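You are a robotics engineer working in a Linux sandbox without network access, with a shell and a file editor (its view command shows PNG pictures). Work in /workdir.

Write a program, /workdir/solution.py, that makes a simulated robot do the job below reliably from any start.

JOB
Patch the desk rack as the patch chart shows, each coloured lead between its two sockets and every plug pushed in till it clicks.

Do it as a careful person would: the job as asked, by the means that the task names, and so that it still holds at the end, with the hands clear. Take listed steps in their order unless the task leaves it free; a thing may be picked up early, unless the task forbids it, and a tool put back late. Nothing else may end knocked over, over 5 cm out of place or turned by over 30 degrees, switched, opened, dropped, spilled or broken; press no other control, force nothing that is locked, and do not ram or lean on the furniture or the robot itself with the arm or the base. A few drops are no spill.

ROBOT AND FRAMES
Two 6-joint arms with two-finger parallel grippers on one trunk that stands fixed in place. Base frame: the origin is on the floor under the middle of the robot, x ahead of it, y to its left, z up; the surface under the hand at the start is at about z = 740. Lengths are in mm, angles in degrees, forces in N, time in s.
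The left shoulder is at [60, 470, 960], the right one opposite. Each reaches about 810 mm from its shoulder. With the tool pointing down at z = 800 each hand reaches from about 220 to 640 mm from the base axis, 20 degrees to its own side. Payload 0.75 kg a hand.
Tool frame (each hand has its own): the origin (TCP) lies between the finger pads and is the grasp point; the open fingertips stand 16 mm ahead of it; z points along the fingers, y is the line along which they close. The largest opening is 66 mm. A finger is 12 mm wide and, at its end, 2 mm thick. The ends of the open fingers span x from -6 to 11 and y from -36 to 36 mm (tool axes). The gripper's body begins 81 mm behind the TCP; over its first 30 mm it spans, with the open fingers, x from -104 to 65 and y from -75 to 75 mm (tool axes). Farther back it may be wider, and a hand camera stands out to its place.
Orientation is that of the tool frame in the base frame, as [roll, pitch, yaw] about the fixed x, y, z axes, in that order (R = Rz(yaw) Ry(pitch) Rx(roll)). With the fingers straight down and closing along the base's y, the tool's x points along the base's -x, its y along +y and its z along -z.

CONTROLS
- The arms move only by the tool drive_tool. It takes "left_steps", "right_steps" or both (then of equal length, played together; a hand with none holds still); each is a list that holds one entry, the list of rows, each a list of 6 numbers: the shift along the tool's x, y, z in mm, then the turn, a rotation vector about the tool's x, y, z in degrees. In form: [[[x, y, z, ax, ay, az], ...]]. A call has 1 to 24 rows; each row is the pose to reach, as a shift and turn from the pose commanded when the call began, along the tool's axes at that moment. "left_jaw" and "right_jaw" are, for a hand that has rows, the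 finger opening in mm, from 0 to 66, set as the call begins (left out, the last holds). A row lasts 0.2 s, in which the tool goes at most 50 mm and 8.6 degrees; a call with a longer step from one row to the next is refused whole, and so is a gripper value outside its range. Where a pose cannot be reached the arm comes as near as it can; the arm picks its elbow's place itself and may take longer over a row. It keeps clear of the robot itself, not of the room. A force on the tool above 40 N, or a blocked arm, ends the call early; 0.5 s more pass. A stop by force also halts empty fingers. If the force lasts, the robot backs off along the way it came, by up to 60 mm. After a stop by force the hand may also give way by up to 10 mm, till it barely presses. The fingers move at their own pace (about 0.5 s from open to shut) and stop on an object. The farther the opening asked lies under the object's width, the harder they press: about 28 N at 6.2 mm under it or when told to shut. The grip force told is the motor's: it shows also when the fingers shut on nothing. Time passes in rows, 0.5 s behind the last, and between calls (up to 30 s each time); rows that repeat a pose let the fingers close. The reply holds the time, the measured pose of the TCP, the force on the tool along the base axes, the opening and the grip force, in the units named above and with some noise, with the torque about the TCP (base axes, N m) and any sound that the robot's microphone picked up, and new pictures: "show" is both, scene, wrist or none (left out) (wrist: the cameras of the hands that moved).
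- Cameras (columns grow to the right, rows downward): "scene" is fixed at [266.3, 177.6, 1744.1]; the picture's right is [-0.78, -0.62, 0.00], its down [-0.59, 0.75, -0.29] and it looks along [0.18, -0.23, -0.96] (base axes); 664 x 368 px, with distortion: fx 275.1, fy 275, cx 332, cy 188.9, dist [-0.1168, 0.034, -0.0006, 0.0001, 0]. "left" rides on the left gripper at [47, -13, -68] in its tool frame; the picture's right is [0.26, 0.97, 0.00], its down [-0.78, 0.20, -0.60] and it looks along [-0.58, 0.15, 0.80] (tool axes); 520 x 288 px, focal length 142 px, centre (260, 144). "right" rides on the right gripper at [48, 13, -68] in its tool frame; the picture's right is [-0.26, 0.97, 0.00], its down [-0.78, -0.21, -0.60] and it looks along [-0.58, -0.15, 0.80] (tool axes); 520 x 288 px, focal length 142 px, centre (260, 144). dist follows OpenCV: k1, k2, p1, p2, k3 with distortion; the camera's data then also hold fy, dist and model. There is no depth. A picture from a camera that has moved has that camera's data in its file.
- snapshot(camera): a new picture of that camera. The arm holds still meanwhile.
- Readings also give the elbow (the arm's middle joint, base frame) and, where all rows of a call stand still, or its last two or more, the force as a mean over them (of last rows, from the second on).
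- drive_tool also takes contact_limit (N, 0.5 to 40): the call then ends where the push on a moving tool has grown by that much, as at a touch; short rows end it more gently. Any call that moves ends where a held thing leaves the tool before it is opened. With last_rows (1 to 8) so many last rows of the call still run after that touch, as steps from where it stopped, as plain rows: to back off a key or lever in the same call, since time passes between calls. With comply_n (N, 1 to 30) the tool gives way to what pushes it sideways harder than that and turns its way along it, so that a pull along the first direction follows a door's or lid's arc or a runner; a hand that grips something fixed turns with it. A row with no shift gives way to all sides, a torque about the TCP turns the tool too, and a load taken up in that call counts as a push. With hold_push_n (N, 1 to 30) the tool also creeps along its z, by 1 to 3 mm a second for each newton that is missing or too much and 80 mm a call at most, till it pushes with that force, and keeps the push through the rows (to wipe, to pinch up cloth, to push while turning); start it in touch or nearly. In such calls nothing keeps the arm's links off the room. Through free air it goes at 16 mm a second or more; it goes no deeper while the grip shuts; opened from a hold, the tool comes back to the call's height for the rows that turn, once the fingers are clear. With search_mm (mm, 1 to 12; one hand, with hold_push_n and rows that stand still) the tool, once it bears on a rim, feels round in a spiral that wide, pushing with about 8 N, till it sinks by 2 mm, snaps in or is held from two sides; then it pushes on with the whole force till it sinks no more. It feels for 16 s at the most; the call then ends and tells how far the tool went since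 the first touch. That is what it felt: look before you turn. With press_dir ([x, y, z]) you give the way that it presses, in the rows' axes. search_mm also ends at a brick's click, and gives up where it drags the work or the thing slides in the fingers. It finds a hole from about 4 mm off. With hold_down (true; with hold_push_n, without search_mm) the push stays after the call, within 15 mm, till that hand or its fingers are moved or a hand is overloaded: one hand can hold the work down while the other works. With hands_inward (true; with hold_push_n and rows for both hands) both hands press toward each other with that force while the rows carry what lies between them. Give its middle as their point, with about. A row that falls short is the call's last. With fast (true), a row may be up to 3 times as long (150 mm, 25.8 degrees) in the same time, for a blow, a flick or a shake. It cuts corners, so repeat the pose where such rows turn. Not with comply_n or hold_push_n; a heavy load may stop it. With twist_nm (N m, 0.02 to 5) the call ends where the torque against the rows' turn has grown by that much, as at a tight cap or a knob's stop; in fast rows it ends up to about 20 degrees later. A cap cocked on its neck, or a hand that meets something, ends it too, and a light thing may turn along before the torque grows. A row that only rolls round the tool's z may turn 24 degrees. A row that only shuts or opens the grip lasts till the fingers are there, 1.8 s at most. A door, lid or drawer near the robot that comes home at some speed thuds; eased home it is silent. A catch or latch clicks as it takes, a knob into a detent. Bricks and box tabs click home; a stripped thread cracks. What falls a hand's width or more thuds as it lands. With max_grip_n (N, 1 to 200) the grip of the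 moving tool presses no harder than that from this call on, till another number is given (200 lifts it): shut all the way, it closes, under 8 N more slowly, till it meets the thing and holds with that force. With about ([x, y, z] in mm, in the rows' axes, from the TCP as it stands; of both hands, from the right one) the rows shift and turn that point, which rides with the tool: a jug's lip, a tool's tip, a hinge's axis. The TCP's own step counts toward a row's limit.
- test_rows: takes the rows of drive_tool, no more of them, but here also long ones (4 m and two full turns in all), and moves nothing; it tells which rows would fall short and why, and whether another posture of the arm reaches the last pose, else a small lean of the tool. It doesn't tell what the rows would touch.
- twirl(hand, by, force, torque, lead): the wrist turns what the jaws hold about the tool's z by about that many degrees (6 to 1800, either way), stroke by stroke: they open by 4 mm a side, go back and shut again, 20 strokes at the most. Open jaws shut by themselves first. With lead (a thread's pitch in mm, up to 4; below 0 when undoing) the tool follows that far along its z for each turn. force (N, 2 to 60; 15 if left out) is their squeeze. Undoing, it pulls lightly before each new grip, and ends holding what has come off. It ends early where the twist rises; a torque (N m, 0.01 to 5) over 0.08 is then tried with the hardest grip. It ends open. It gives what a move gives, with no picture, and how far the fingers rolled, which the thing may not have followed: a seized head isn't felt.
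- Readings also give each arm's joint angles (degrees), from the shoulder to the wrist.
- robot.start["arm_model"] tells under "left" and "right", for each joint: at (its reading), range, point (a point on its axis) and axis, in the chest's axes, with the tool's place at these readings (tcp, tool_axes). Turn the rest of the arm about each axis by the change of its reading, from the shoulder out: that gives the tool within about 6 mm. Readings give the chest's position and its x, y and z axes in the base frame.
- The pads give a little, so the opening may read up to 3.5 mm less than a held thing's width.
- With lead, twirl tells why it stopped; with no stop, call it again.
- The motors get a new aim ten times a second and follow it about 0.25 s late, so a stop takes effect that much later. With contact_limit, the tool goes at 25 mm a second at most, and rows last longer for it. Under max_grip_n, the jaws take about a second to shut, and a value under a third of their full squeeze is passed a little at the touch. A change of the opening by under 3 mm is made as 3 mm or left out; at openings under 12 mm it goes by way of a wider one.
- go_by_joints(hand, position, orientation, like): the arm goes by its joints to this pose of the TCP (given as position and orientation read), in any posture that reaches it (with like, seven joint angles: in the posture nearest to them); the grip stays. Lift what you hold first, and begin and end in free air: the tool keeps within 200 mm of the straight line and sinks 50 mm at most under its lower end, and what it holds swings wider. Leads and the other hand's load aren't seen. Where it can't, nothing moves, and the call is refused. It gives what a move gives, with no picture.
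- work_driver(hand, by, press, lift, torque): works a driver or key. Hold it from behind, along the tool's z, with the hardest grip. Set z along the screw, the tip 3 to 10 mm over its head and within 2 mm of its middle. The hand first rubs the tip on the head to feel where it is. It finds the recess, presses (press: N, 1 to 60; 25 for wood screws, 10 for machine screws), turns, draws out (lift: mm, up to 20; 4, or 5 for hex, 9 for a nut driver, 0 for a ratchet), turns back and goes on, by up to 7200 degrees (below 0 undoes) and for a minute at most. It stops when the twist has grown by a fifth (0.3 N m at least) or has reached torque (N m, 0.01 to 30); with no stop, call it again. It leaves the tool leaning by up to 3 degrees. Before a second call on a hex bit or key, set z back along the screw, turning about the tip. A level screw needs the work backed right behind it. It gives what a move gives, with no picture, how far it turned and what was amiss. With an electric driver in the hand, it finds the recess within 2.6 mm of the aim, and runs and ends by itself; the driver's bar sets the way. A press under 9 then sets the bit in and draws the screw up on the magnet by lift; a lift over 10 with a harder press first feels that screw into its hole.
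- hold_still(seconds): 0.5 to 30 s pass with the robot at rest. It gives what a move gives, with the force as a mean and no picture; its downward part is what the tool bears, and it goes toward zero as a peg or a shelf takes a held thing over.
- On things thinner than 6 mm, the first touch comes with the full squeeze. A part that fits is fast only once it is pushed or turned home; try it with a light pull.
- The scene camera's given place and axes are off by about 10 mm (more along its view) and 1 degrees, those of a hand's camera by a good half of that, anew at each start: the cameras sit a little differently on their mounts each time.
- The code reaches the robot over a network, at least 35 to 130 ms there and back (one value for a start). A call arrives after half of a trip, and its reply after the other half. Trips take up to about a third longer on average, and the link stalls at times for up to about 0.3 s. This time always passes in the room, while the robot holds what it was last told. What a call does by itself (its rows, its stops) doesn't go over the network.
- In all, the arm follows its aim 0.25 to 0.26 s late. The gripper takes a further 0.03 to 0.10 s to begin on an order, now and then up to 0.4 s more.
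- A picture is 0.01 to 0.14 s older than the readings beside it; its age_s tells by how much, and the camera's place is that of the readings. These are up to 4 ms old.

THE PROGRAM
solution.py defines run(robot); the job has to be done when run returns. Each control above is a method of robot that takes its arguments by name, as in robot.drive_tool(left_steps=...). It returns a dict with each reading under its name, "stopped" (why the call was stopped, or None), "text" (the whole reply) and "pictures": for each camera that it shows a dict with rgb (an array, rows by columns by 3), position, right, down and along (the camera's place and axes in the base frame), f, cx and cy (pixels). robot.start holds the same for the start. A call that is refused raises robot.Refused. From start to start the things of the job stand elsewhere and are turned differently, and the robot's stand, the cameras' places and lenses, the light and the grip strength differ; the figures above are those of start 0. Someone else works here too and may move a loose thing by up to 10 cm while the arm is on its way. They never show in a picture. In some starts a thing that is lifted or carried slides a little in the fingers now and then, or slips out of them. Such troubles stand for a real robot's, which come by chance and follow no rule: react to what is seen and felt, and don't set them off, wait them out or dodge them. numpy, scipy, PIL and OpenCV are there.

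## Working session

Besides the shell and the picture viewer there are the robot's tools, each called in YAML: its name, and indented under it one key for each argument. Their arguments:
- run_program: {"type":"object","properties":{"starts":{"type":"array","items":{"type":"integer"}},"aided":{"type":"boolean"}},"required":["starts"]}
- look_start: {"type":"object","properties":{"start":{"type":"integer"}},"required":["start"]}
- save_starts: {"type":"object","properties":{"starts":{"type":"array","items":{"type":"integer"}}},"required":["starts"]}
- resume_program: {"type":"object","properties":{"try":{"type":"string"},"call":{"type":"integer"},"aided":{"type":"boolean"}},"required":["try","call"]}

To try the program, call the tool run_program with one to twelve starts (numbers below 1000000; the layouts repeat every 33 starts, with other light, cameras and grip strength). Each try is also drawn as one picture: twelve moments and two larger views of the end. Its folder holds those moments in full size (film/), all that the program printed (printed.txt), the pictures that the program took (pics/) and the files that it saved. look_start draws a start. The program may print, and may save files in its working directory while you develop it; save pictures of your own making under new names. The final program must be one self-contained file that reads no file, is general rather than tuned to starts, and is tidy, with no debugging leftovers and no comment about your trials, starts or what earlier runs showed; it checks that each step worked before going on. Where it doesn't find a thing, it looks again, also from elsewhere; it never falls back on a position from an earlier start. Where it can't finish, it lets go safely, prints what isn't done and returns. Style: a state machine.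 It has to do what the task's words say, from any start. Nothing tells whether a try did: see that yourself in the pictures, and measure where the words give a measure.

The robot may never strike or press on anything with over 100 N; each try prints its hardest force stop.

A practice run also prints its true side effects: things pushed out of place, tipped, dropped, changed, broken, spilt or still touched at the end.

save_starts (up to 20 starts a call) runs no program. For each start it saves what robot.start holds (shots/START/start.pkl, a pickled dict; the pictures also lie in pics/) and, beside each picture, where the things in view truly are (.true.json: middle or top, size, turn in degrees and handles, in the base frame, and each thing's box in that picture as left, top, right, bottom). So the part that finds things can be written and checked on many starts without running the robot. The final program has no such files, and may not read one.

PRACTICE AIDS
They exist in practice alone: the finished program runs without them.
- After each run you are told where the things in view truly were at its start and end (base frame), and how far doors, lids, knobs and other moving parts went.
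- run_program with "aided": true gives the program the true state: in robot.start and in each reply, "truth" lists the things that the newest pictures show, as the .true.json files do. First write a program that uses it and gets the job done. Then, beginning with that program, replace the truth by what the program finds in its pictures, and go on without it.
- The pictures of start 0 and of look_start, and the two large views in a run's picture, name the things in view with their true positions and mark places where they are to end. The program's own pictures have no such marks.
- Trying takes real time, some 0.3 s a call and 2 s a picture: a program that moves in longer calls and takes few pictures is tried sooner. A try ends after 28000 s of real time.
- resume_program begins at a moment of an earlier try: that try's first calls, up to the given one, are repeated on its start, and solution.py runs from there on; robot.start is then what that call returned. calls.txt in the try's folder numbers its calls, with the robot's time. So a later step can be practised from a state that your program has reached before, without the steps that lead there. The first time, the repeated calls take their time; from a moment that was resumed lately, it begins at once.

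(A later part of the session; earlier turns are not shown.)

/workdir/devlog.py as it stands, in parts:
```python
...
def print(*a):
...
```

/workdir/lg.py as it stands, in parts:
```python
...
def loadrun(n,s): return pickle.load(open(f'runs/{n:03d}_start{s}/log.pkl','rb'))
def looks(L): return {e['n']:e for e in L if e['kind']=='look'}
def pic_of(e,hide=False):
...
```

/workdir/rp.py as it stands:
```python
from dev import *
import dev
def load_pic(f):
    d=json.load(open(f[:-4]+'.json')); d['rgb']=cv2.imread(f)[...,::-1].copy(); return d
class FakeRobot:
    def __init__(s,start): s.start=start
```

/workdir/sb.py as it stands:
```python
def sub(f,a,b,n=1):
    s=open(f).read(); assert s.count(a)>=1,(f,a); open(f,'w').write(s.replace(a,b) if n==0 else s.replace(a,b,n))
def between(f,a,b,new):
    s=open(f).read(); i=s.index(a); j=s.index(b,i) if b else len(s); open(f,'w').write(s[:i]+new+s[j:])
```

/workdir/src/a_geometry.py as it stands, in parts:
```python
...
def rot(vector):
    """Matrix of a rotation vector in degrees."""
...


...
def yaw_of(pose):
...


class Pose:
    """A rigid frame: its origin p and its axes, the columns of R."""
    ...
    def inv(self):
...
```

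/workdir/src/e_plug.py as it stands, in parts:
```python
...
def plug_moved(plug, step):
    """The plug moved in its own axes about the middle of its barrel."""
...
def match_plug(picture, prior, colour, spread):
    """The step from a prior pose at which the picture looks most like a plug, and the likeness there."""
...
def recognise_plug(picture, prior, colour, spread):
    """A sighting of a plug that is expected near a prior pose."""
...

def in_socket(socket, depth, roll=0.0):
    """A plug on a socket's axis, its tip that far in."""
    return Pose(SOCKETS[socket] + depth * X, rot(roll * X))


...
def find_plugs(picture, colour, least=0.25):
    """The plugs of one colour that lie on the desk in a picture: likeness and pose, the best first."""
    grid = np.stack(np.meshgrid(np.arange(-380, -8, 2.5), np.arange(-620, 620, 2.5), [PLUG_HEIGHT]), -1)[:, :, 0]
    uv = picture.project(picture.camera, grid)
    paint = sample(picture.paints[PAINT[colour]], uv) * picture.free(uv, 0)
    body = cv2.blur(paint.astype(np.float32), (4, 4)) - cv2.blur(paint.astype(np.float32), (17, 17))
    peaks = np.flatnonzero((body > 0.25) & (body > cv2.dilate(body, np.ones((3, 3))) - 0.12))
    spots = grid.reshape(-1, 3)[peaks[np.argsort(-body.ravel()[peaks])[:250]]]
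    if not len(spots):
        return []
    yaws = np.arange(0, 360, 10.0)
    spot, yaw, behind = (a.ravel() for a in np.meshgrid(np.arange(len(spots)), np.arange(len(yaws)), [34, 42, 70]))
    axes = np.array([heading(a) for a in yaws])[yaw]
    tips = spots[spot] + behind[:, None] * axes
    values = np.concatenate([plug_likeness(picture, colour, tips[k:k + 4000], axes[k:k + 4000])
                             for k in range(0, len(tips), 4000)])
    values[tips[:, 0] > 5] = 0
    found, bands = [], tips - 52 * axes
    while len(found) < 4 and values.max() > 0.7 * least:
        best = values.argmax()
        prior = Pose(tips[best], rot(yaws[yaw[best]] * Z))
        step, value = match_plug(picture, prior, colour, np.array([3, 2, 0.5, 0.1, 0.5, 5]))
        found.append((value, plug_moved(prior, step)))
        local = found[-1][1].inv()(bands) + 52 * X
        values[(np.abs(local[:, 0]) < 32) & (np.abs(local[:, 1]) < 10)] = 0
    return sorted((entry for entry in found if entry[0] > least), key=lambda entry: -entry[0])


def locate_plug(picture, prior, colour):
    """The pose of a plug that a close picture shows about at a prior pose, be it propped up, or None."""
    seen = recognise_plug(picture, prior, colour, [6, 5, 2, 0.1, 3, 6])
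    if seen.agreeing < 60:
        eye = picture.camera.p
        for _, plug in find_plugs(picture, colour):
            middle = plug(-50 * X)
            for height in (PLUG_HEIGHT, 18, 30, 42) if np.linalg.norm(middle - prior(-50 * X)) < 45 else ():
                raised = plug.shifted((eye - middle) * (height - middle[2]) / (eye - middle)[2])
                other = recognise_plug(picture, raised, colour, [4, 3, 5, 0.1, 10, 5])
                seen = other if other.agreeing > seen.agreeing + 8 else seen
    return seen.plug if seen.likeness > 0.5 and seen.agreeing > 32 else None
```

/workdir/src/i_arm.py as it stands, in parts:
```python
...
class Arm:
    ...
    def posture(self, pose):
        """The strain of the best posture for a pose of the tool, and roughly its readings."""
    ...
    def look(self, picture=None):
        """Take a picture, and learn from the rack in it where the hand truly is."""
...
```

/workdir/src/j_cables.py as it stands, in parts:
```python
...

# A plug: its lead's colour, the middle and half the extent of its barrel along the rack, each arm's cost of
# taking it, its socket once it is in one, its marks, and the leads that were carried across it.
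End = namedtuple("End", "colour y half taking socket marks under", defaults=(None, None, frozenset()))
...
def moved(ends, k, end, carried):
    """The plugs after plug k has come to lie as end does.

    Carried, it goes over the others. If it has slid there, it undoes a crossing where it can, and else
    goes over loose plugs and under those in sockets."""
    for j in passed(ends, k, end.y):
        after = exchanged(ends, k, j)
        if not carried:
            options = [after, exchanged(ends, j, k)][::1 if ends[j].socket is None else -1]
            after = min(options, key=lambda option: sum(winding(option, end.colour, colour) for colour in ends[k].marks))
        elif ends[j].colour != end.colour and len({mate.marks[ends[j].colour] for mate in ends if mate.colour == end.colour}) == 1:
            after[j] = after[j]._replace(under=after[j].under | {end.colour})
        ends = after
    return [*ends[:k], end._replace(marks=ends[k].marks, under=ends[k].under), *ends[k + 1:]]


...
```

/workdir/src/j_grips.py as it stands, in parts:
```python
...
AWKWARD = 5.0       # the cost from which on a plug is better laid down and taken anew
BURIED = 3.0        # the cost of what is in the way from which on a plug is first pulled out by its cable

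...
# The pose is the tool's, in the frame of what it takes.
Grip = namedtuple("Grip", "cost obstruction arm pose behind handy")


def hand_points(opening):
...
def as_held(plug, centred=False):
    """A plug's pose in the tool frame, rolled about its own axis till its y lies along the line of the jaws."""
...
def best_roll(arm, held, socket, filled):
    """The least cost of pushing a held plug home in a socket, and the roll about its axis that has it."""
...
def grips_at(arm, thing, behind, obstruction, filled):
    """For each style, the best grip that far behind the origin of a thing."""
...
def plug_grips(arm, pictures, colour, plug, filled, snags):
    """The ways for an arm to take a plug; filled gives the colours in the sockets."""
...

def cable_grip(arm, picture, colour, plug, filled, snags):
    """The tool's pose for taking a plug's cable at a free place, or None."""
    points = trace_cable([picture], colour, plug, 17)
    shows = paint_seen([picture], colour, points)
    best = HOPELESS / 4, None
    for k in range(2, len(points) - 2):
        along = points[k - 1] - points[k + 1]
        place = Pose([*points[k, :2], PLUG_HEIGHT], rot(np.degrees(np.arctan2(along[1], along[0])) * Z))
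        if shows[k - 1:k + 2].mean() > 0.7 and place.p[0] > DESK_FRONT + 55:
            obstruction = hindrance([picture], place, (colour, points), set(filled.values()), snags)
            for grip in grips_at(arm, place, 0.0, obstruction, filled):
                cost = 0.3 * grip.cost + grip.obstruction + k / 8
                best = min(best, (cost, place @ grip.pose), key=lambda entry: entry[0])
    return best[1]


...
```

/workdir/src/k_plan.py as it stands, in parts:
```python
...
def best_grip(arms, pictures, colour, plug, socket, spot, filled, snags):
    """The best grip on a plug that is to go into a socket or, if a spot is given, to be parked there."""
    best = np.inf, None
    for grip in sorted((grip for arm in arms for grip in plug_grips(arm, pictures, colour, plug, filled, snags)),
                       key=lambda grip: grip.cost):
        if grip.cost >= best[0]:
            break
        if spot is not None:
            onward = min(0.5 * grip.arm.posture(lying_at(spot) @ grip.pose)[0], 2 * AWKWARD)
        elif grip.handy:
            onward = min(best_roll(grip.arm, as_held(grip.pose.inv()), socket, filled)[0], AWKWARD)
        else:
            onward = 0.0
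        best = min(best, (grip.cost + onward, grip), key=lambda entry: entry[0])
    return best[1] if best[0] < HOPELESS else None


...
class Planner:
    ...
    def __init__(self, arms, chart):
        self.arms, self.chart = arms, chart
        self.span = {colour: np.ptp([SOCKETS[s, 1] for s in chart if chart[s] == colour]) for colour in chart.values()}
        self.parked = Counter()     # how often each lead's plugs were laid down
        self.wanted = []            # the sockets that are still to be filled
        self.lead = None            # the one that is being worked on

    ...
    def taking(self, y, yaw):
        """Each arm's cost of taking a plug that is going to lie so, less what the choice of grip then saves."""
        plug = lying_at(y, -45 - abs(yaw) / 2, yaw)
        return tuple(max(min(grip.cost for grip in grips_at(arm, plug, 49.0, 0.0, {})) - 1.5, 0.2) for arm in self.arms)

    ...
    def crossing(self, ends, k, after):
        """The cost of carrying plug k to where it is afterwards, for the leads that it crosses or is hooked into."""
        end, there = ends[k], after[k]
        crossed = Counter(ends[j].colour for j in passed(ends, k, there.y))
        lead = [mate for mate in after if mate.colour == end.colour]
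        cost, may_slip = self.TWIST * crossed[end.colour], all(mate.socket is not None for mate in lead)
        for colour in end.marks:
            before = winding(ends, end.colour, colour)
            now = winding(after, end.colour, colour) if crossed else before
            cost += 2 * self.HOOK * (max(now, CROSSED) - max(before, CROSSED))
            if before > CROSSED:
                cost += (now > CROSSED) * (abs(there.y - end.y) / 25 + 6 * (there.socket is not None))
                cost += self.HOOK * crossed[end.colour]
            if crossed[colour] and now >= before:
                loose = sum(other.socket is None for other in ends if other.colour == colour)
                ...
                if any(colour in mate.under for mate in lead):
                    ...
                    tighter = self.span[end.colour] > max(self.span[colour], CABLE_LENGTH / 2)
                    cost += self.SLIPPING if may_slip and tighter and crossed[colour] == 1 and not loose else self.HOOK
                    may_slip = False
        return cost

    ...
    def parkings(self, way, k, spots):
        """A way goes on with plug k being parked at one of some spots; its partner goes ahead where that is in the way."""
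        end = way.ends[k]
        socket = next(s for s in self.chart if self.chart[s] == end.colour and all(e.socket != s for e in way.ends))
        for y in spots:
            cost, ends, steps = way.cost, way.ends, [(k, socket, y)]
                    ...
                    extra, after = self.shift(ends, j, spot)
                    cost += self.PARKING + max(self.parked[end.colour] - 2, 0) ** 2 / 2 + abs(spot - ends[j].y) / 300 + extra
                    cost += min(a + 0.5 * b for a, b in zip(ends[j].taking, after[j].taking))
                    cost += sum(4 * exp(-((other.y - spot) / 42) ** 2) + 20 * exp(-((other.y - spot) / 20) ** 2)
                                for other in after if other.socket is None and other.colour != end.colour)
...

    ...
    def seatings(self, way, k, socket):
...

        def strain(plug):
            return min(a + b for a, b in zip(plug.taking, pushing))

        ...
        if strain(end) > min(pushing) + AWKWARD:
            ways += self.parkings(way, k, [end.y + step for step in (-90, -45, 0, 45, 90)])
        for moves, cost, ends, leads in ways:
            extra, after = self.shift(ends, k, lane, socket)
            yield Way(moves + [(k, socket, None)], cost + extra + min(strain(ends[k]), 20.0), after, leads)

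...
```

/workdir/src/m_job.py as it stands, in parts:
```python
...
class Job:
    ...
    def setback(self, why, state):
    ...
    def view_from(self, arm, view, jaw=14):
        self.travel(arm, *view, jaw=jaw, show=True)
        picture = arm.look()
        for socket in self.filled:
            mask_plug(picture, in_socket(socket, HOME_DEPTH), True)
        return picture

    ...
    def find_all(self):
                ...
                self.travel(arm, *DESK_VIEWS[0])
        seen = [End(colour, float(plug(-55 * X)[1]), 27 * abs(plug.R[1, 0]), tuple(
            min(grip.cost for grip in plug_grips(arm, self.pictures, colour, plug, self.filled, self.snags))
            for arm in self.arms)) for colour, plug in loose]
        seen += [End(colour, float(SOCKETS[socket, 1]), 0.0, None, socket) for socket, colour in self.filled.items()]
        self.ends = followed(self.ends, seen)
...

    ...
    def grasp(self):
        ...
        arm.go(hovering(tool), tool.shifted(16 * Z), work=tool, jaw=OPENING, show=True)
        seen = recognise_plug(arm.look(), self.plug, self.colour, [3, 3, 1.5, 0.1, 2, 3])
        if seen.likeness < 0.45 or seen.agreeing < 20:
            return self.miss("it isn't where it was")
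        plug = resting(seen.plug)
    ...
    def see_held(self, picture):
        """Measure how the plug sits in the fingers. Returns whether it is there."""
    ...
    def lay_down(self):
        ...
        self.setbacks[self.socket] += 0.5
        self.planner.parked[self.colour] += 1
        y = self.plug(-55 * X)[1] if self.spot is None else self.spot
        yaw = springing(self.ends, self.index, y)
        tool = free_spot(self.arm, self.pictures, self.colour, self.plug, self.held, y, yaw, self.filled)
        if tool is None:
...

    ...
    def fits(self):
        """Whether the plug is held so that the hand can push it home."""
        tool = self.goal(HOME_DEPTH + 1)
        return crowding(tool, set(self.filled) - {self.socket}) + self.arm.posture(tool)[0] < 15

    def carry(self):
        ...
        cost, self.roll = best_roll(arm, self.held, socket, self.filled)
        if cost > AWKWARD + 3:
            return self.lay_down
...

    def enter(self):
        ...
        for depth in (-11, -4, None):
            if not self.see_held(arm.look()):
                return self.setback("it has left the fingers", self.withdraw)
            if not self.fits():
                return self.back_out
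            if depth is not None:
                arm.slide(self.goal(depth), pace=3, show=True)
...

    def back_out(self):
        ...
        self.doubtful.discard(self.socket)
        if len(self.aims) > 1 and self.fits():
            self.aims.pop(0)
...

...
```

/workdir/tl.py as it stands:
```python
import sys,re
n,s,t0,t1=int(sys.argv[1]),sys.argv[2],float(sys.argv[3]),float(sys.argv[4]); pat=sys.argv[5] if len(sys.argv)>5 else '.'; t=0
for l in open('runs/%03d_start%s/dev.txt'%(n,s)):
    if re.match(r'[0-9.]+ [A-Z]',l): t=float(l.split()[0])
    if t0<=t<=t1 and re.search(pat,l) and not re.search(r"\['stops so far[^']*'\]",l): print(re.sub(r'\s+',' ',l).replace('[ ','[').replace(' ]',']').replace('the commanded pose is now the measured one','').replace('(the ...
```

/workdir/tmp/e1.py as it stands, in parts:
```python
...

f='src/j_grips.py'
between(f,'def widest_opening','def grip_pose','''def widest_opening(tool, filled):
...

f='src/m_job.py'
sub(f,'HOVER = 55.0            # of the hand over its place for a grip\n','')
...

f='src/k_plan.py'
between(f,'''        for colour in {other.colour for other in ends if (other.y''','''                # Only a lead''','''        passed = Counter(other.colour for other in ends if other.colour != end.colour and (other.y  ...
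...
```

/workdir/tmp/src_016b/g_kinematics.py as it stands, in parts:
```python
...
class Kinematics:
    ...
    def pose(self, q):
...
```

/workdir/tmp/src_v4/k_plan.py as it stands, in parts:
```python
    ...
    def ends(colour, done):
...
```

```bash
cd /workdir && python tl.py 19 25 825 1060 | cut -c1-185 | grep -v '^ press' | head -90; python lg.py 19 25 "142,143,144,145,146,147,148,149,150,151,152,153" 3 1
```

```text
825.6 APPROACH right white->10 cost 0.00 obs 0.00 behind 42 spot None at [-19.6 -71.32] yaw -11 
 see 142 (33, 0.3) white like 0.84 81 tip [-20.66 -72.27 6.37] ax [-10.27 -0.96] inhand [15.33 -1.6 77.82] [-0.29 30.67] w 66.0 
832.4 GRASP right white->10 cost 0.00 obs 0.00 behind 42 spot None at [-20.66 -72.27] yaw -10 
 see 143 (15, 0.25) white like 0.89 83 tip [-21.11 -71.31 6.22] ax [-9.94 -1.41] inhand [30.53 -0.68 43.14] [-0.17 31.87] w 23.6 
 see 144 (14, 0.29) white like 0.88 82 tip [-21.13 -70.37 6.69] ax [-9.89 -1.24] inhand [38.4 0.37 32.72] [-0.06 31.17] w 23.6 
841.5 LIFT 
 way_up [0 0 0] bite 6.2 
 see 145 (31, 0.27) white like 0.87 62 tip [-20.67 -71.9 51.53] ax [-9.72 -0.26] inhand [38.36 -0.12 32.54] [-0.14 31.01] w 12.7 
844.7 CARRY 
849.5 ENTER 
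 see 146 (33, 0.3) white like 0.42 18 tip [-23.3 -231.17 51.01] ax [-1.61 10.48] inhand [39.75 0.94 27.89] [0.72 21.61] w 15.2 
 see 146 (33, 0.3) white like 0.54 27 tip [-25.54 -230.18 29.49] ax [-1.86 -22.8] inhand [26.37 0.89 44.93] [2.31 55.58] w 15.2 
 FAIL it has left the fingers 
849.5 WITHDRAW 
853.6 SURVEY 
 loose [147, 148] g(-22,-383,-9) w(-43,-232,-53) 
 plan [bw=2] 31.7 w-188>10 g-374>7 
857.9 APPROACH right white->10 cost 7.50 obs 7.50 behind 42 spot None at [-42.77 -232.26] yaw -53 
 see 149 (22, 0.47) white like 0.03 23 tip [-37.2 -223.52 7.25] ax [-43.89 -1.23] inhand [10.12 -11.57 77.53] [-9.46 30.95] w 66.0 
 see 149 (22, 0.47) white like 0.67 51 tip [-120.64 -160.35 21.74] ax [122.65 -17.96] inhand [-69.99 17.8 15.21] [-3.82 -168.56] w 66.0 
 see 149 (22, 0.47) white like 0.70 53 tip [-120.82 -161.11 22.75] ax [123.25 -18.86] inhand [-69.06 18.4 14.59] [-3.24 -169.5] w 66.0 
 see 149 (22, 0.47) white like 0.73 42 tip [-121.95 -155.3 37.1] ax [120.44 1.4] inhand [-66.57 15.89 -0.53] [-6.14 -148.83] w 66.0 
 see 149 (22, 0.47) white like 0.72 51 tip [-121.66 -157.98 30.17] ax [122.18 -10.4] inhand [-67.99 17.23 6.65] [-4.39 -160.73] w 66.0 
 see 149 (22, 0.47) white like 0.38 35 tip [-52.56 -142.1 3.88] ax [38.62 4.6] inhand [-56.2 -47.81 43.37] [-57.06 -82.9] w 66.0 
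 see 149 (22, 0.47) white like 0.36 25 tip [-53.26 -143.14 32.19] ax [46.21 16.21] inhand [-41.79 -46.52 19.] [-54.12 -89.46] w 66.0 
 see 149 (22, 0.47) white like 0.32 26 tip [-49.73 -146.47 38.94] ax [42.63 12.99] inhand [-34.3 -47.34 15.5] [-55.45 -84.18] w 66.0 
 see 149 (22, 0.47) white like 0.33 27 tip [-51.94 -149.66 29.42] ax [44.34 -15.43] inhand [-37.95 -43.7 24.4] [-54.74 145.76] w 66.0 
 see 149 (22, 0.47) white like 0.35 15 tip [-127.66 -246.1 -20.72] ax [-113.64 -26.57] inhand [-35.02 74.4 84.33] [43.97 76.44] w 66.0 
 see 149 (22, 0.47) white like 0.35 13 tip [-118.85 -257.53 26.85] ax [-104.21 15.89] inhand [1.1 74.33 50.19] [42.73 5.4] w 66.0 
 see 149 (22, 0.47) white like 0.35 17 tip [-117.35 -255.7 44.01] ax [-104.73 22.41] inhand [9.12 72.1 34.99] [41.26 -4.31] w 66.0 
 see 149 (22, 0.47) white like 0.36 12 tip [-115.86 -261.2 47.42] ax [-99.41 12.37] inhand [15.42 74.19 34.67] [40.3 12.28] w 66.0 
864.0 GRASP right white->10 cost 3.16 obs 0.00 behind 49 spot None at [-120.64 -160.35] yaw 123 
 see 150 (27, 0.4) white like 0.70 54 tip [-121.01 -160.41 23.05] ax [122.68 -15.86] inhand [40.37 -3.52 51.51] [0.56 28.18] w 23.6 
 see 151 (20, 0.38) white like 0.71 50 tip [-120.59 -159.92 22.51] ax [122.26 -16.2] inhand [48.13 -0.48 37.83] [0.12 30.29] w 23.6 
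882.9 LIFT 
 way_up [-10 0 0] bite 6.0 
 see 152 (28, 0.47) white like 0.72 45 tip [-127.64 -160.96 49.66] ax [121.3 -13.] inhand [49.96 0.16 35.63] [0.43 27.] w 12.4 
 see 152 (28, 0.47) white like 0.75 44 tip [-128.26 -159.36 55.03] ax [120.93 -9.47] inhand [52.83 1.34 30.92] [1.35 23.5] w 12.4 
 COVERED 9.0 
888.0 CARRY 
895.6 ENTER 
 see 153 (18, 0.37) white like 0.69 46 tip [-22.27 -245.81 32.92] ax [0.38 -0.98] inhand [49.69 -0.31 36.68] [0.34 27.75] w 12.4 
 see 153 (18, 0.37) white like 0.71 44 tip [-22.28 -245.09 33.03] ax [1.57 -0.61] inhand [49.74 -1.03 36.58] [-0.85 27.37] w 12.4 
 see 154 (29, 0.41) white like 0.69 46 tip [-13.91 -245.23 37.22] ax [-0.17 1.14] inhand [50.94 0.2 34.72] [0.83 26.55] w 12.4 
 see 154 (29, 0.41) white like 0.70 42 tip [-13.93 -244.47 37.33] ax [1.3 1.61] inhand [50.99 -0.55 34.61] [-0.64 26.08] w 12.4 
 see 155 (21, 0.34) white like 0.69 48 tip [-7.84 -243.78 34.55] ax [1.55 1.62] inhand [51.69 -0.57 33.44] [-0.75 24.82] w 12.4 
 see 155 (21, 0.34) white like 0.70 43 tip [-8.36 -243.99 29.43] ax [0.28 -2.54] inhand [48.94 -0.39 37.79] [0.51 28.99] w 12.4 
 settle 0.53 [-1.06 -0.44 -0.12] q [38.9 34.32 100.97 -36.35 27.06 -110.17] 
908.1 PUSH tip [6.75 -1.54 -0.29] F [-3.3 -2.6 0.7] roll 0 
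915.2 RELEASE 
 see 156 (33, 0.25) white like 0.06 21 tip [19.2 -244.51 38.35] ax [1.17 2.12] inhand [45.44 -1.85 63.54] [-2.46 22.7] w 23.9 
 see 156 (33, 0.25) white like 0.21 24 tip [8.29 -243.36 33.26] ax [-0.13 1.28] inhand [33.38 -2.68 63.59] [-1.15 23.53] w 23.9 
920.1 WITHDRAW 
922.5 SURVEY 
922.5 INSPECT 
 see 157 (37, 0.23) white like 0.05 24 tip [20.2 -245.77 32.06] ax [-2.95 -0.76] inhand [23. 11.56 96.87] [2.74 30.39] w 66.0 
 see 157 (37, 0.23) white like 0.30 39 tip [-5.8 -218.84 55.47] ax [28.62 29.24] inhand [9.6 -18.92 67.88] [-28.57 0.39] w 66.0 
 see 158 (34, 0.25) white like 0.15 30 tip [7.69 -243.94 37.35] ax [1.95 2.1] inhand [27.92 6.66 98.84] [-1.62 27.93] w 66.0 
 see 158 (34, 0.25) white like 0.18 27 tip [5.5 -244.55 44.99] ax [0.83 9.23] inhand [29.78 8.61 91.34] [0.74 21.07] w 66.0 
 see 159 (34, 0.25) white like 0.16 38 tip [26.3 -249.26 39.33] ax [-1.03 5.28] inhand [33.7 10.58 108.79] [-2.01 25.51] w 66.0 
 see 159 (34, 0.25) white like 0.11 26 tip [1.2 -245.97 30.45] ax [0.34 -0.69] inhand [7.41 12.9 103.96] [0.3 31.19] w 66.0 
 FAIL it isn't in its socket 
930.8 SURVEY 
 loose [160, 161] g(-22,-382,-9) w(-97,-278,-139) 
 plan [bw=2] 11.5 w-241>10 g-374>7 
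935.7 APPROACH right white->10 cost 9.82 obs 0.00 behind 49 spot None at [-96.54 -277.54] yaw -139 
 see 162 (12, 0.26) white like 0.82 70 tip [-97.22 -275.05 7.36] ax [-140.8 -1.27] inhand [-58.59 19.11 87.06] [-1.75 -171.81] w 65.7 
943.2 GRASP right white->10 cost 9.67 obs 0.01 behind 42 spot None at [-97.22 -275.05] yaw -141 
 see 163 (8, 0.32) white like 0.78 67 tip [-96.73 -276.23 6.92] ax [-140.53 -1.37] inhand [-41.24 4.81 20.43] [0.81 -171.46] w 24.2 
 see 164 (5, 0.48) white like 0.76 60 tip [-96.32 -276.57 7.11] ax [-140.53 -1.3] inhand [-39.23 1.47 5.48] [0.4 -171.32] w 24.2 
951.9 LIFT 
 way_up [0 0 0] bite 4.7 
 see 165 (22, 0.38) white like 0.75 51 tip [-98.08 -275.46 54.65] ax [-140.99 -4.66] inhand [-39.17 -0.35 5.5] [-0.31 -171.2] w 12.7 
 see 165 (22, 0.38) white like 0.76 51 tip [-98.1 -275.44 54.66] ax [-141.01 -4.65] inhand [-39.17 -0.38 5.5] [-0.34 -171.2] w 12.7 
955.1 LAY_DOWN 
 free_spot -240.28863557143688 (array([-49.33, -286.93, 9.3]), -58) 
966.7 WITHDRAW 
969.6 SURVEY 
 loose [166, 167] g(-22,-383,-9) w(-80,-291,-117) 
 plan [bw=2] 6.6 w-242>10 g-374>7 
977.0 APPROACH right white->10 cost 5.00 obs 0.00 behind 42 spot None at [-80.36 -290.64] yaw -117 
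 see 168 (33, 0.28) white like 0.79 76 tip [-81.79 -288.27 6.13] ax [-119.32 -0.71] inhand [29.84 0.86 103.8] [1.98 10.52] w 66.0 
986.7 GRASP right white->10 cost 5.00 obs 0.00 behind 42 spot None at [-81.79 -288.27] yaw -119 
 see 169 (16, 0.27) white like 0.58 35 tip [-79.81 -287.98 10.54] ax [-119.82 0.61] inhand [41.22 -1.21 31.59] [0.47 9.58] w 24.2 
 see 170 (10, 0.28) white like 0.49 60 tip [-79.37 -288.6 7.55] ax [-119.06 -1.32] inhand [42.69 -1.38 18.83] [-1.01 12.35] w 24.2 
995.1 LIFT 
 way_up [0 0 0] bite 6.6 
 see 171 (26, 0.43) white like 0.56 51 tip [-85.12 -290.18 52.4] ax [-119.24 -3.72] inhand [42.81 -0.14 19.04] [-0.2 12.6] w 12.4 
 see 171 (26, 0.43) white like 0.56 51 tip [-85.1 -290.19 52.39] ax [-119.21 -3.73] inhand [42.81 -0.16 19.04] [-0.23 12.6] w 12.4 
998.3 LAY_DOWN 
```

View /workdir/tmp/m.png

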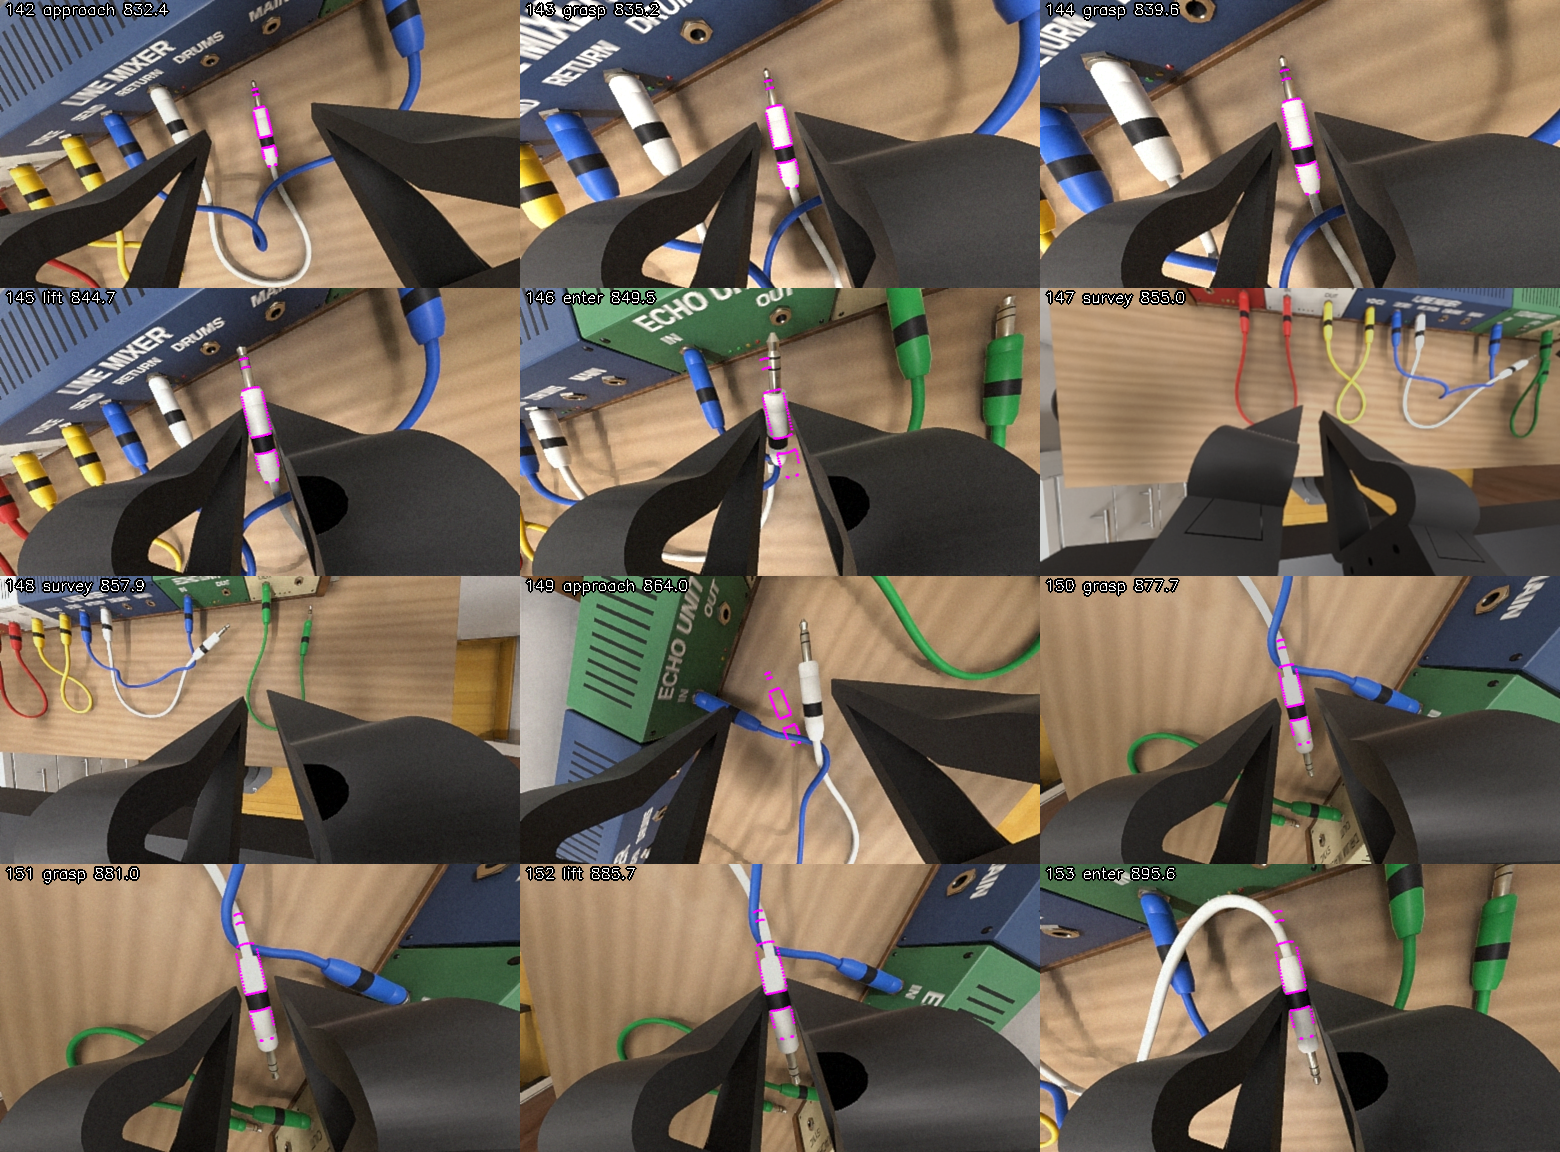

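```bash
cd /workdir && python tl.py 19 19 395 530 'loose|plan|APPR|GRASP|free|FAIL' | cut -c1-185 | head -24; python tl.py 19 19 800 1100 'loose|plan|APPR|GRASP|free|FAIL|DRAG' | cut -c1-185 | head -40;  grep -n 'loose' runs/019_start19/dev.txt | cut -c1-30 | tr '\n' ' '
```

```text
 loose [79, 80] y(-31,424,4) y(-30,367,1) b(-64,-129,19) b(-84,-190,-14) w(-34,-46,21) w(-73,12,25) g(-24,-385,-11) 
 plan [] 31.5 b-147>5 b-176>9 w-11>6 w-65>10 g-374>7 y366>3 y420>4 
440.6 APPROACH right blue->5 cost 5.00 obs 0.00 behind 42 spot None at [-63.57 -128.82] yaw 19 
451.4 GRASP right blue->5 cost 5.00 obs 0.00 behind 42 spot None at [-63.35 -131.1] yaw 17 
 free_spot -147.59638565560294 (array([-31.42, -151.68, 6.8]), -4) 
 loose [85, 86] y(-32,422,1) y(-30,367,2) b(-51,-139,12) b(-85,-193,-18) w(-34,-45,22) w(-73,12,25) g(-24,-385,-12) 
 plan [] 31.2 b-150>5 b-176>9 w-11>6 w-65>10 g-374>7 y366>3 y420>4 
481.7 APPROACH right blue->5 cost 5.00 obs 0.00 behind 42 spot None at [-50.78 -138.94] yaw 12 
492.8 GRASP right blue->5 cost 5.00 obs 0.00 behind 42 spot None at [-50.46 -141.42] yaw 10 
 free_spot -150.63614136004662 (array([-31.62, -155.31, 6.8]), -5) 
 loose [91, 92] y(-31,423,4) y(-29,369,2) b(-42,-143,8) b(-84,-199,-24) w(-34,-45,21) w(-74,12,25) g(-24,-384,-11) 
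 plan [] 31.2 b-150>5 b-177>9 w-11>6 w-65>10 g-374>7 y366>3 y420>4 
522.3 APPROACH right blue->5 cost 5.00 obs 0.00 behind 42 spot None at [-42.35 -142.63] yaw 8 
 loose [133, 134] y(-31,423,4) y(-30,368,2) b(-38,-139,8) b(-83,-203,-28) w(-34,-44,23) w(-73,13,26) g(-23,-383,-9) 
 plan [] 30.9 b-146>5 b-177>9 w-11>6 w-65>10 g-374>7 y366>3 y420>4 
812.1 APPROACH right blue->5 cost 5.00 obs 0.00 behind 42 spot None at [-38.26 -139.07] yaw 8 
825.1 GRASP right blue->5 cost 5.00 obs 0.00 behind 42 spot None at [-38.53 -141.31] yaw 5 
 free_spot -146.5743957560491 (array([-31.31, -150.35, 6.8]), -4) 
 loose [139, 140] y(-31,425,5) y(-30,367,1) b(-37,-140,6) b(-81,-201,-28) w(-34,-44,23) w(-73,13,26) g(-23,-383,-9) 
 plan [] 29.9 b-176>9 b-146>5 w-11>6 w-65>10 y366>3 y420>4 g-374>7 
855.6 APPROACH right blue->9 cost 0.01 obs 0.00 behind 42 spot None at [-80.55 -201.47] yaw -28 
863.5 GRASP right blue->9 cost 0.01 obs 0.00 behind 42 spot None at [-81.12 -203.7] yaw -29 
 FAIL lift ended early: stopped in row 7 (right hand): the held thing left the tool;  
 loose [144, 145] y(-32,422,1) y(-29,369,2) b(-40,-139,8) b(-78,-198,-27) w(-34,-45,22) w(-74,13,25) g(-23,-383,-10) 
 plan [] 30.0 b-173>9 b-146>5 w-11>6 w-65>10 g-374>7 y366>3 y420>4 
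882.3 APPROACH right blue->9 cost 0.03 obs 0.02 behind 42 spot None at [-78.22 -198.15] yaw -27 
890.1 GRASP right blue->9 cost 0.01 obs 0.00 behind 42 spot None at [-78.22 -200.06] yaw -27 
 loose [154, 155] y(-31,424,4) y(-29,367,1) b(-8,-87,65) w(-34,-46,21) w(-73,13,26) g(-23,-383,-9) 
 plan [] 31.9 b-136>5 w-11>6 w-65>10 g-374>7 y366>3 y420>4 
937.5 APPROACH right blue->5 cost 5.67 obs 2.82 behind 42 spot None at [-8.38 -86.51] yaw 65 
950.9 DRAG right blue->5 cost 6.85 obs 3.34 behind 57 spot None at [-5.67 -83.22] yaw 48 
 FAIL the fingers shut to 0.4 mm on its cable 
 loose [158, 159] y(-31,424,4) y(-29,369,2) b(-10,-84,64) w(-34,-45,21) w(-73,14,26) g(-24,-383,-10) 
 plan [] 31.0 b-134>5 w-11>6 w-65>10 g-374>7 y367>3 y420>4 
975.0 APPROACH right blue->5 cost 5.33 obs 2.37 behind 42 spot None at [-9.73 -84.25] yaw 64 
987.5 GRASP right blue->5 cost 5.06 obs 1.34 behind 42 spot None at [-5.86 -83.65] yaw 45 
 FAIL the fingers don't get down round it 
 loose [164, 165] y(-29,368,1) y(-31,422,3) b(-12,-82,65) w(-34,-45,20) w(-73,13,26) g(-24,-384,-10) 
 plan [] 30.4 b-131>5 w-11>6 w-65>10 g-374>7 y366>3 y420>4 
1012.8 APPROACH right blue->5 cost 6.62 obs 3.72 behind 42 spot None at [-12.25 -81.71] yaw 65 
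1025.2 GRASP right blue->5 cost 2.34 obs 0.51 behind 57 spot None at [-7.86 -82.33] yaw 46 
 free_spot -122.0309013662229 None 
 loose [170, 171] y(-30,367,0) y(-31,423,3) b(-28,-88,60) w(-73,13,26) w(-34,-46,21) g(-24,-384,-11) 
 plan [] 31.6 b-136>5 w-11>6 w-65>10 g-374>7 y367>3 y420>4 
1066.2 APPROACH right blue->5 cost 10.65 obs 1.48 behind 49 spot None at [-27.87 -88.48] yaw 60 
1078.6 GRASP right blue->5 cost 2.40 obs 0.00 behind 72 spot None at [-25.25 -86.06] yaw 43 
21:  loose [15, 16] r(-60,108, 27:  loose [25, 26] r(-60,108, 41:  loose [31, 32] r(-34,152, 55:  loose [37, 38] r(-35,151, 83:  loose [47, 48] r(-66,102, 112:  loose [57, 58] y(-30,368 131:  loose [63, 64] y(-32,423 146:  loose [69, 70] y(-31,425 178:  loose [79, 80] y(-31,424 192:  loose [85, 86] y(-32,422 206:  loose [91, 92] y(-31,423 220:  loose [97, 98] y(-31,424 234:  loose [103, 104] y(-30,3 248:  loose [109, 110] y(-30,3 262:  loose [115, 116] y(-30,3 276:  loose [121, 122] y(-31,4 290:  loose [127, 128] y(-29,3 304:  loose [133, 134] y(-31,4 319:  loose [139, 140] y(-31,4 334:  loose [144, 145] y(-32,4 363:  loose [154, 155] y(-31,4 372:  loose [158, 159] y(-31,4 383:  loose [164, 165] y(-29,3 400:  loose [170, 171] y(-30,3 430:  loose [180, 181] y(-31,4 439:  loose [184, 185] y(-30,3 468:  loose [194, 195] y(-31,4 497:  loose [204, 205] y(-31,4 526:  loose [214, 215] y(-30,3 554:  loose [224, 225] y(-76,3 
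```

```bash
cd /workdir && python - <<'E'
from sb import *
f='src/e_plug.py'
sub(f,'''def in_socket(''','''def either_way(plug):
    """The plug, and the same turned round about its band: a white one looks much alike both ways."""
    return plug, plug @ Pose(-114 * X, rot(180 * Z))


def in_socket(''')
sub(f,'''        prior = Pose(tips[best], rot(yaws[yaw[best]] * Z))
        step, value = match_plug(picture, prior, colour, np.array([3, 2, 0.5, 0.1, 0.5, 5]))
        found.append((value, plug_moved(prior, step)))
''','''        matches = []
        for prior in either_way(Pose(tips[best], rot(yaws[yaw[best]] * Z))):
            step, value = match_plug(picture, prior, colour, np.array([3, 2, 0.5, 0.1, 0.5, 5]))
            matches.append((value, plug_moved(prior, step)))
        found.append(max(matches, key=lambda entry: entry[0]))
''')
sub(f,'''        for _, plug in find_plugs(picture, colour):
            middle = plug(-50 * X)
''','''        for plug in [way for _, found in find_plugs(picture, colour) for way in either_way(found)]:
            middle = plug(-50 * X)
''')
E
cat > nb3.py <<'E'
from lg import *
L=loadrun(19,25);K=looks(L)
for n in (147,148,149,178,179,202,203):
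    p=pic_of(K[n],True); print(n,[(round(v,2),pl.p.round(),round(yaw_of(pl))) for v,pl in find_plugs(p,'white')])
for n in (149,150,151,152,153):
    p=pic_of(K[n]); F=[f for f in L if f['kind']=='plug' and f['n']==n]
    if n==149:
        r=locate_plug(p,Pose(*F[0]['prior']),'white'); print(r.p,yaw_of(r),r.R[2,0])
    else:
        pl=Pose(*F[0]['plug'])
        for w in either_way(pl):
            s=recognise_plug(p,w,'white',[3,2,2,.1,4,3]); print(n,s.agreeing,round(s.likeness,2),s.plug.p,yaw_of(s.plug))
E
python nb3.py
```

```text
147 [(0.53, array([ -96., -219.,    7.]), 111), (0.39, array([-138., -147.,    7.]), 113), (0.35, array([-131.,  563.,    7.]), -62), (0.33, array([ 18., -21.,   7.]), 5)]
148 [(0.64, array([ -43., -232.,    7.]), -53), (0.56, array([ -46., -236.,    7.]), -59), (0.36, array([-282.,  -18.,    7.]), -43), (0.31, array([-157., -114.,    7.]), 139)]
149 [(0.63, array([-120., -151.,    7.]), 114), (0.44, array([-167., -113.,    7.]), 131), (0.35, array([ -54., -140.,    7.]), 45), (0.34, array([-127., -258.,    7.]), -108)]
178 [(0.7, array([ -29., -193.,    7.]), 59), (0.61, array([ -89., -293.,    7.]), -122), (0.45, array([ -48., -154.,    7.]), 88), (0.4, array([-187., -114.,    7.]), -131)]
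179 [(0.75, array([ -84., -290.,    7.]), -116), (0.34, array([-137., -109.,    7.]), -74), (0.32, array([-283.,  -10.,    7.]), -41), (0.29, array([ -39., -262.,    7.]), -74)]
202 [(0.69, array([ -84., -292.,    7.]), -118), (0.45, array([ -47., -156.,    7.]), 89), (0.39, array([-29., 608.,   7.]), 6), (0.38, array([-186., -115.,    7.]), -131)]
203 [(0.74, array([ -85., -290.,    7.]), -114), (0.33, array([-339.,  -67.,    7.]), -111), (0.32, array([-138., -108.,    7.]), -76), (0.28, array([ -39., -261.,    7.]), -72)]
[ -62.01 -253.4    45.83] -58.046080901815884 0.10645351283192898
150 55 0.7 [-121.2  -160.39   23.36] 122.82111809658707
150 82 0.88 [ -62.04 -252.82   46.79] -57.78306270407852
151 50 0.71 [-120.58 -159.94   22.45] 122.25894678277507
151 82 0.89 [ -61.86 -252.87   46.38] -57.8245353287497
152 19 0.55 [-126.45 -161.79   41.53] 120.52341070952718
152 40 0.7 [ -70.63 -255.46   76.17] -59.102982312288916
153 24 0.52 [ -22.3  -244.19   33.9 ] 2.4245599194967395
153 36 0.65 [-135.86 -246.53   35.19] -179.85705788522904
```

```bash
cd /workdir && python - <<'E'
from sb import *
f='src/e_plug.py'
sub(f,'''    seen = recognise_plug(picture, prior, colour, [6, 5, 2, 0.1, 3, 6])
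    if seen.agreeing < 60:''','''    seen, turned = (recognise_plug(picture, way, colour, [6, 5, 2, 0.1, 3, 6]) for way in either_way(prior))
    if seen.agreeing < max(60, turned.agreeing):''')
f='src/m_job.py'
sub(f,'''        seen = recognise_plug(arm.look(), self.plug, self.colour, [3, 3, 1.5, 0.1, 2, 3])
        if seen.likeness < 0.45 or seen.agreeing < 20:
''','''        picture = arm.look()
        seen, turned = (recognise_plug(picture, way, self.colour, [3, 3, 1.5, 0.1, 2, 3]) for way in either_way(self.plug))
        if seen.likeness < max(0.45, turned.likeness - 0.1) or seen.agreeing < 20:
''')
sub(f,'''        seen = [End(colour, float(plug(-55 * X)[1]), 27 * abs(plug.R[1, 0]), tuple(
            min(grip.cost for grip in plug_grips(arm, self.pictures, colour, plug, self.filled, self.snags))
            for arm in self.arms)) for colour, plug in loose]
''','''        seen = [End(colour, float(plug(-55 * X)[1]), 27 * abs(plug.R[1, 0]), [
            least_costs(plug_grips(arm, self.pictures, colour, plug, self.filled, self.snags)) for arm in self.arms])
            for colour, plug in loose]
''')
sub(f,'''        self.planner.parked[self.colour] += 1
        y = self.plug(-55 * X)[1] if self.spot is None else self.spot
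''','''        y = self.plug(-55 * X)[1] if self.spot is None else self.spot
        self.planner.parked[self.colour].append(y)
''')
sub(f,"if cost > AWKWARD + 3:","if cost > min(AWKWARD + 3 + 2 * self.setbacks[socket], UNFIT):")
sub(f,"+ self.arm.posture(tool)[0] < 15","+ self.arm.posture(tool)[0] < UNFIT")
sub(f,'''            if not self.see_held(arm.look()):
                return self.setback("it has left the fingers", self.withdraw)
            if not self.fits():
                return self.back_out
''','''            is_there = self.see_held(arm.look())
            if arm.width < 2:
                return self.setback("it has left the fingers", self.withdraw)
            if not (is_there and self.fits()):
                del self.aims[1:]
                return self.back_out
''')
sub(f,"if len(self.aims) > 1 and self.fits():","if len(self.aims) > 1:")
f='src/j_grips.py'
sub(f,"BURIED = 3.0 ","UNFIT = 15.0        # the cost from which on a grip isn't used for pushing at all\nBURIED = 3.0 ")
sub(f,'''def cable_grip(''','''def least_costs(grips, saving=0.0):
    """The least cost among some grips, and among those of them that can push a plug in."""
    costs = [(max(grip.cost - saving, 0.2), grip.handy) for grip in grips]
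    return Taking(min(cost for cost, _ in costs), min(cost for cost, handy in costs if handy))


def cable_grip(''')
sub(f,'''Grip = namedtuple("Grip", "cost obstruction arm pose behind handy")
''','''Grip = namedtuple("Grip", "cost obstruction arm pose behind handy")
Taking = namedtuple("Taking", "somehow handily")
''')
f='src/k_plan.py'
sub(f,'''        elif grip.handy:
            onward = min(best_roll(grip.arm, as_held(grip.pose.inv()), socket, filled)[0], AWKWARD)
        else:
            onward = 0.0
''','''        elif grip.handy:
            onward = min(best_roll(grip.arm, as_held(grip.pose.inv()), socket, filled)[0], UNFIT)
        else:
            onward = UNFIT
''')
sub(f,"self.parked = Counter()     # how often each lead's plugs were laid down\n        self.wanted = []            # the sockets that are still to be filled\n        self.lead = None            # the one",
"self.parked = defaultdict(list)     # where each lead's plugs were laid down\n        self.wanted = []                    # the sockets that are still to be filled\n        self.lead = None                    # the one")
sub(f,"return tuple(max(min(grip.cost for grip in grips_at(arm, plug, 49.0, 0.0, {})) - 1.5, 0.2) for arm in self.arms)",
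"return [least_costs(grips_at(arm, plug, 49.0, 0.0, {}), 1.5) for arm in self.arms]")
sub(f,'''                    cost += self.PARKING + max(self.parked[end.colour] - 2, 0) ** 2 / 2 + abs(spot - ends[j].y) / 300 + extra
                    cost += min(a + 0.5 * b for a, b in zip(ends[j].taking, after[j].taking))
''','''                    cost += self.PARKING + abs(spot - ends[j].y) / 300 + extra
                    cost += max(len(used) - 2, 0) ** 2 / 2 + sum(2.5 * exp(-((spot - old) / 25) ** 2) for old in used)
                    cost += min(a.somehow + 0.5 * b.somehow for a, b in zip(ends[j].taking, after[j].taking))
''')
sub(f,'''        end = way.ends[k]
        socket = next(''','''        end = way.ends[k]
        used = self.parked[end.colour]
        socket = next(''')
sub(f,"return min(a + b for a, b in zip(plug.taking, pushing))","return min(a.handily + b for a, b in zip(plug.taking, pushing))")
sub(f,"[end.y + step for step in (-90, -45, 0, 45, 90)]","[end.y + step for step in range(-135, 136, 45)]")
sub(f,"min(strain(ends[k]), 20.0)","min(strain(ends[k]), UNFIT + AWKWARD)")
sub(f,'''                    cost += self.SLIPPING if may_slip and tighter and crossed[colour] == 1 and not loose else self.HOOK
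''','''                    twisted = any(colour in other.under for other in ends if other.colour == colour)
                    slips = may_slip and tighter and crossed[colour] == 1 and not loose
                    cost += self.SLIPPING + self.TANGLE * twisted if slips else self.HOOK
''')
f='src/j_cables.py'
sub(f,"elif ends[j].colour != end.colour and len({mate.marks[ends[j].colour] for mate in ends if mate.colour == end.colour}) == 1:",
"elif len({mate.marks.get(ends[j].colour) for mate in ends if mate.colour == end.colour}) == 1:")
sub(f,"each arm's cost of\n# taking it, its socket once it is in one, its marks, and the leads that were carried across it.","each arm's costs of\n# taking it, its socket once it is in one, its marks, and the leads that were carried across it, its own included.")
E
./build.sh; cat fe2.py
```

```text
2433 solution.py
"""offline plans: fe2.py starts [v] ; uses study pictures of run 17 where there are some"""
from sv import *
import os
st=pickle.load(open('shots/0/start.pkl','rb')); ORG=pickle.load(open('tmp/ORG.pkl','rb'))
A=[Arm(FakeRobot(st),h) for h in HANDS]
chart={1: "red", 2: "red", 3: "yellow", 4: "yellow", 5: "blue", 9: "blue", 6: "white", 10: "white",7: "green", 11: "green"}
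def wind(ends): return ' '.join('%s%s=%d'%(a[0],b[0],winding(ends,a,b)) for a,b in combinations(sorted({e.colour for e in ends}),2) if winding(ends,a,b)>1)
def first(s):
    fs=sorted(glob.glob('runs/0*_start%d/log.pkl'%s))[::-1]
    for f in fs:
        L=pickle.load(open(f,'rb'))
        if any(e['kind']=='loose' for e in L): return L
for s in eval('['+sys.argv[1]+']'):
    L=first(s); K=looks(L); loose,views=loose_of(L); o=K[views[0]]['origin']
    for a in A: a.errors=Errors(a.kinematics,o,15)
    PL=Planner(A,chart); D=[pic_of(K[n]) for n in views]
    seen=[End(c,float(p(-55*X)[1]),float(27*abs(p.R[1,0])),tuple(min(g.cost for g in plug_grips(a,D,c,p,{},[])) for a in A),None,None) for c,p in loose]
    ends=followed(separate_leads(sorted(LEAD_COLOURS)),seen)
    P=[pic_of(e) for e in L if e['kind']=='look' and e['state'] in ('study','study_leads') and e['rep'][e['h']+'_gripper_width']>60]
    if P:
        plugs=defaultdict(list)
        for k,(c,_) in enumerate(loose): plugs[c].append(k)
        for pair in combinations([c for c in plugs if len(plugs[c])==2],2):
            leads=[(c,*(loose[k][1] for k in plugs[c])) for c in pair]
            loops=[(a(-200*X)+b(-200*X))/2 for _,a,b in leads]
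            if np.linalg.norm(loops[0]-loops[1])<250:
                P.sort(key=lambda p:abs(p.camera(70*Z)[1]-np.mean(loops,0)[1]))
                for c,other,marks in zip(pair,pair[::-1],read_marks(P+D,leads)):
                    for k,m in zip(plugs[c],marks): ends[k].marks[other]=m
    ends=ends[:len(loose)]
    print(s,'o%.0f,%.0f'%tuple(o[:2]),'[%s]'%wind(ends),end=' '); T=[]
    for it in range(26):
        W=[s for s in chart if all(e.socket!=s for e in ends)]
        if not W: break
        t=time.time(); r=PL.first_step(ends,W); T.append(time.time()-t)
        if r is None: break
        k,so,spot=r; e=ends[k]
        if len(sys.argv)>2: print('\n   [%s] %.1f'%(wind(ends),PL.plan.cost),' '.join('%s%d%s'%(ends[k].colour[0],k,'>%d'%so if sp is None else '~%.0f'%sp) for k,so,sp in PL.plan.moves),end=' || ')
        c,ends=PL.shift(ends,k,float(SOCKETS[so,1]) if spot is None else spot,so if spot is None else None)
        if spot is not None: PL.parked[e.colour]+=1
        print('%s%.0f%s%s'%(e.colour[0],e.y,'>%d'%so if spot is None else '~%.0f'%spot,'(%.0f)'%c if c>2.5 else ''),end=' ',flush=True)
    print('[%s] | %.0fs max %.0f'%(wind(ends),sum(T),max(T)))
```

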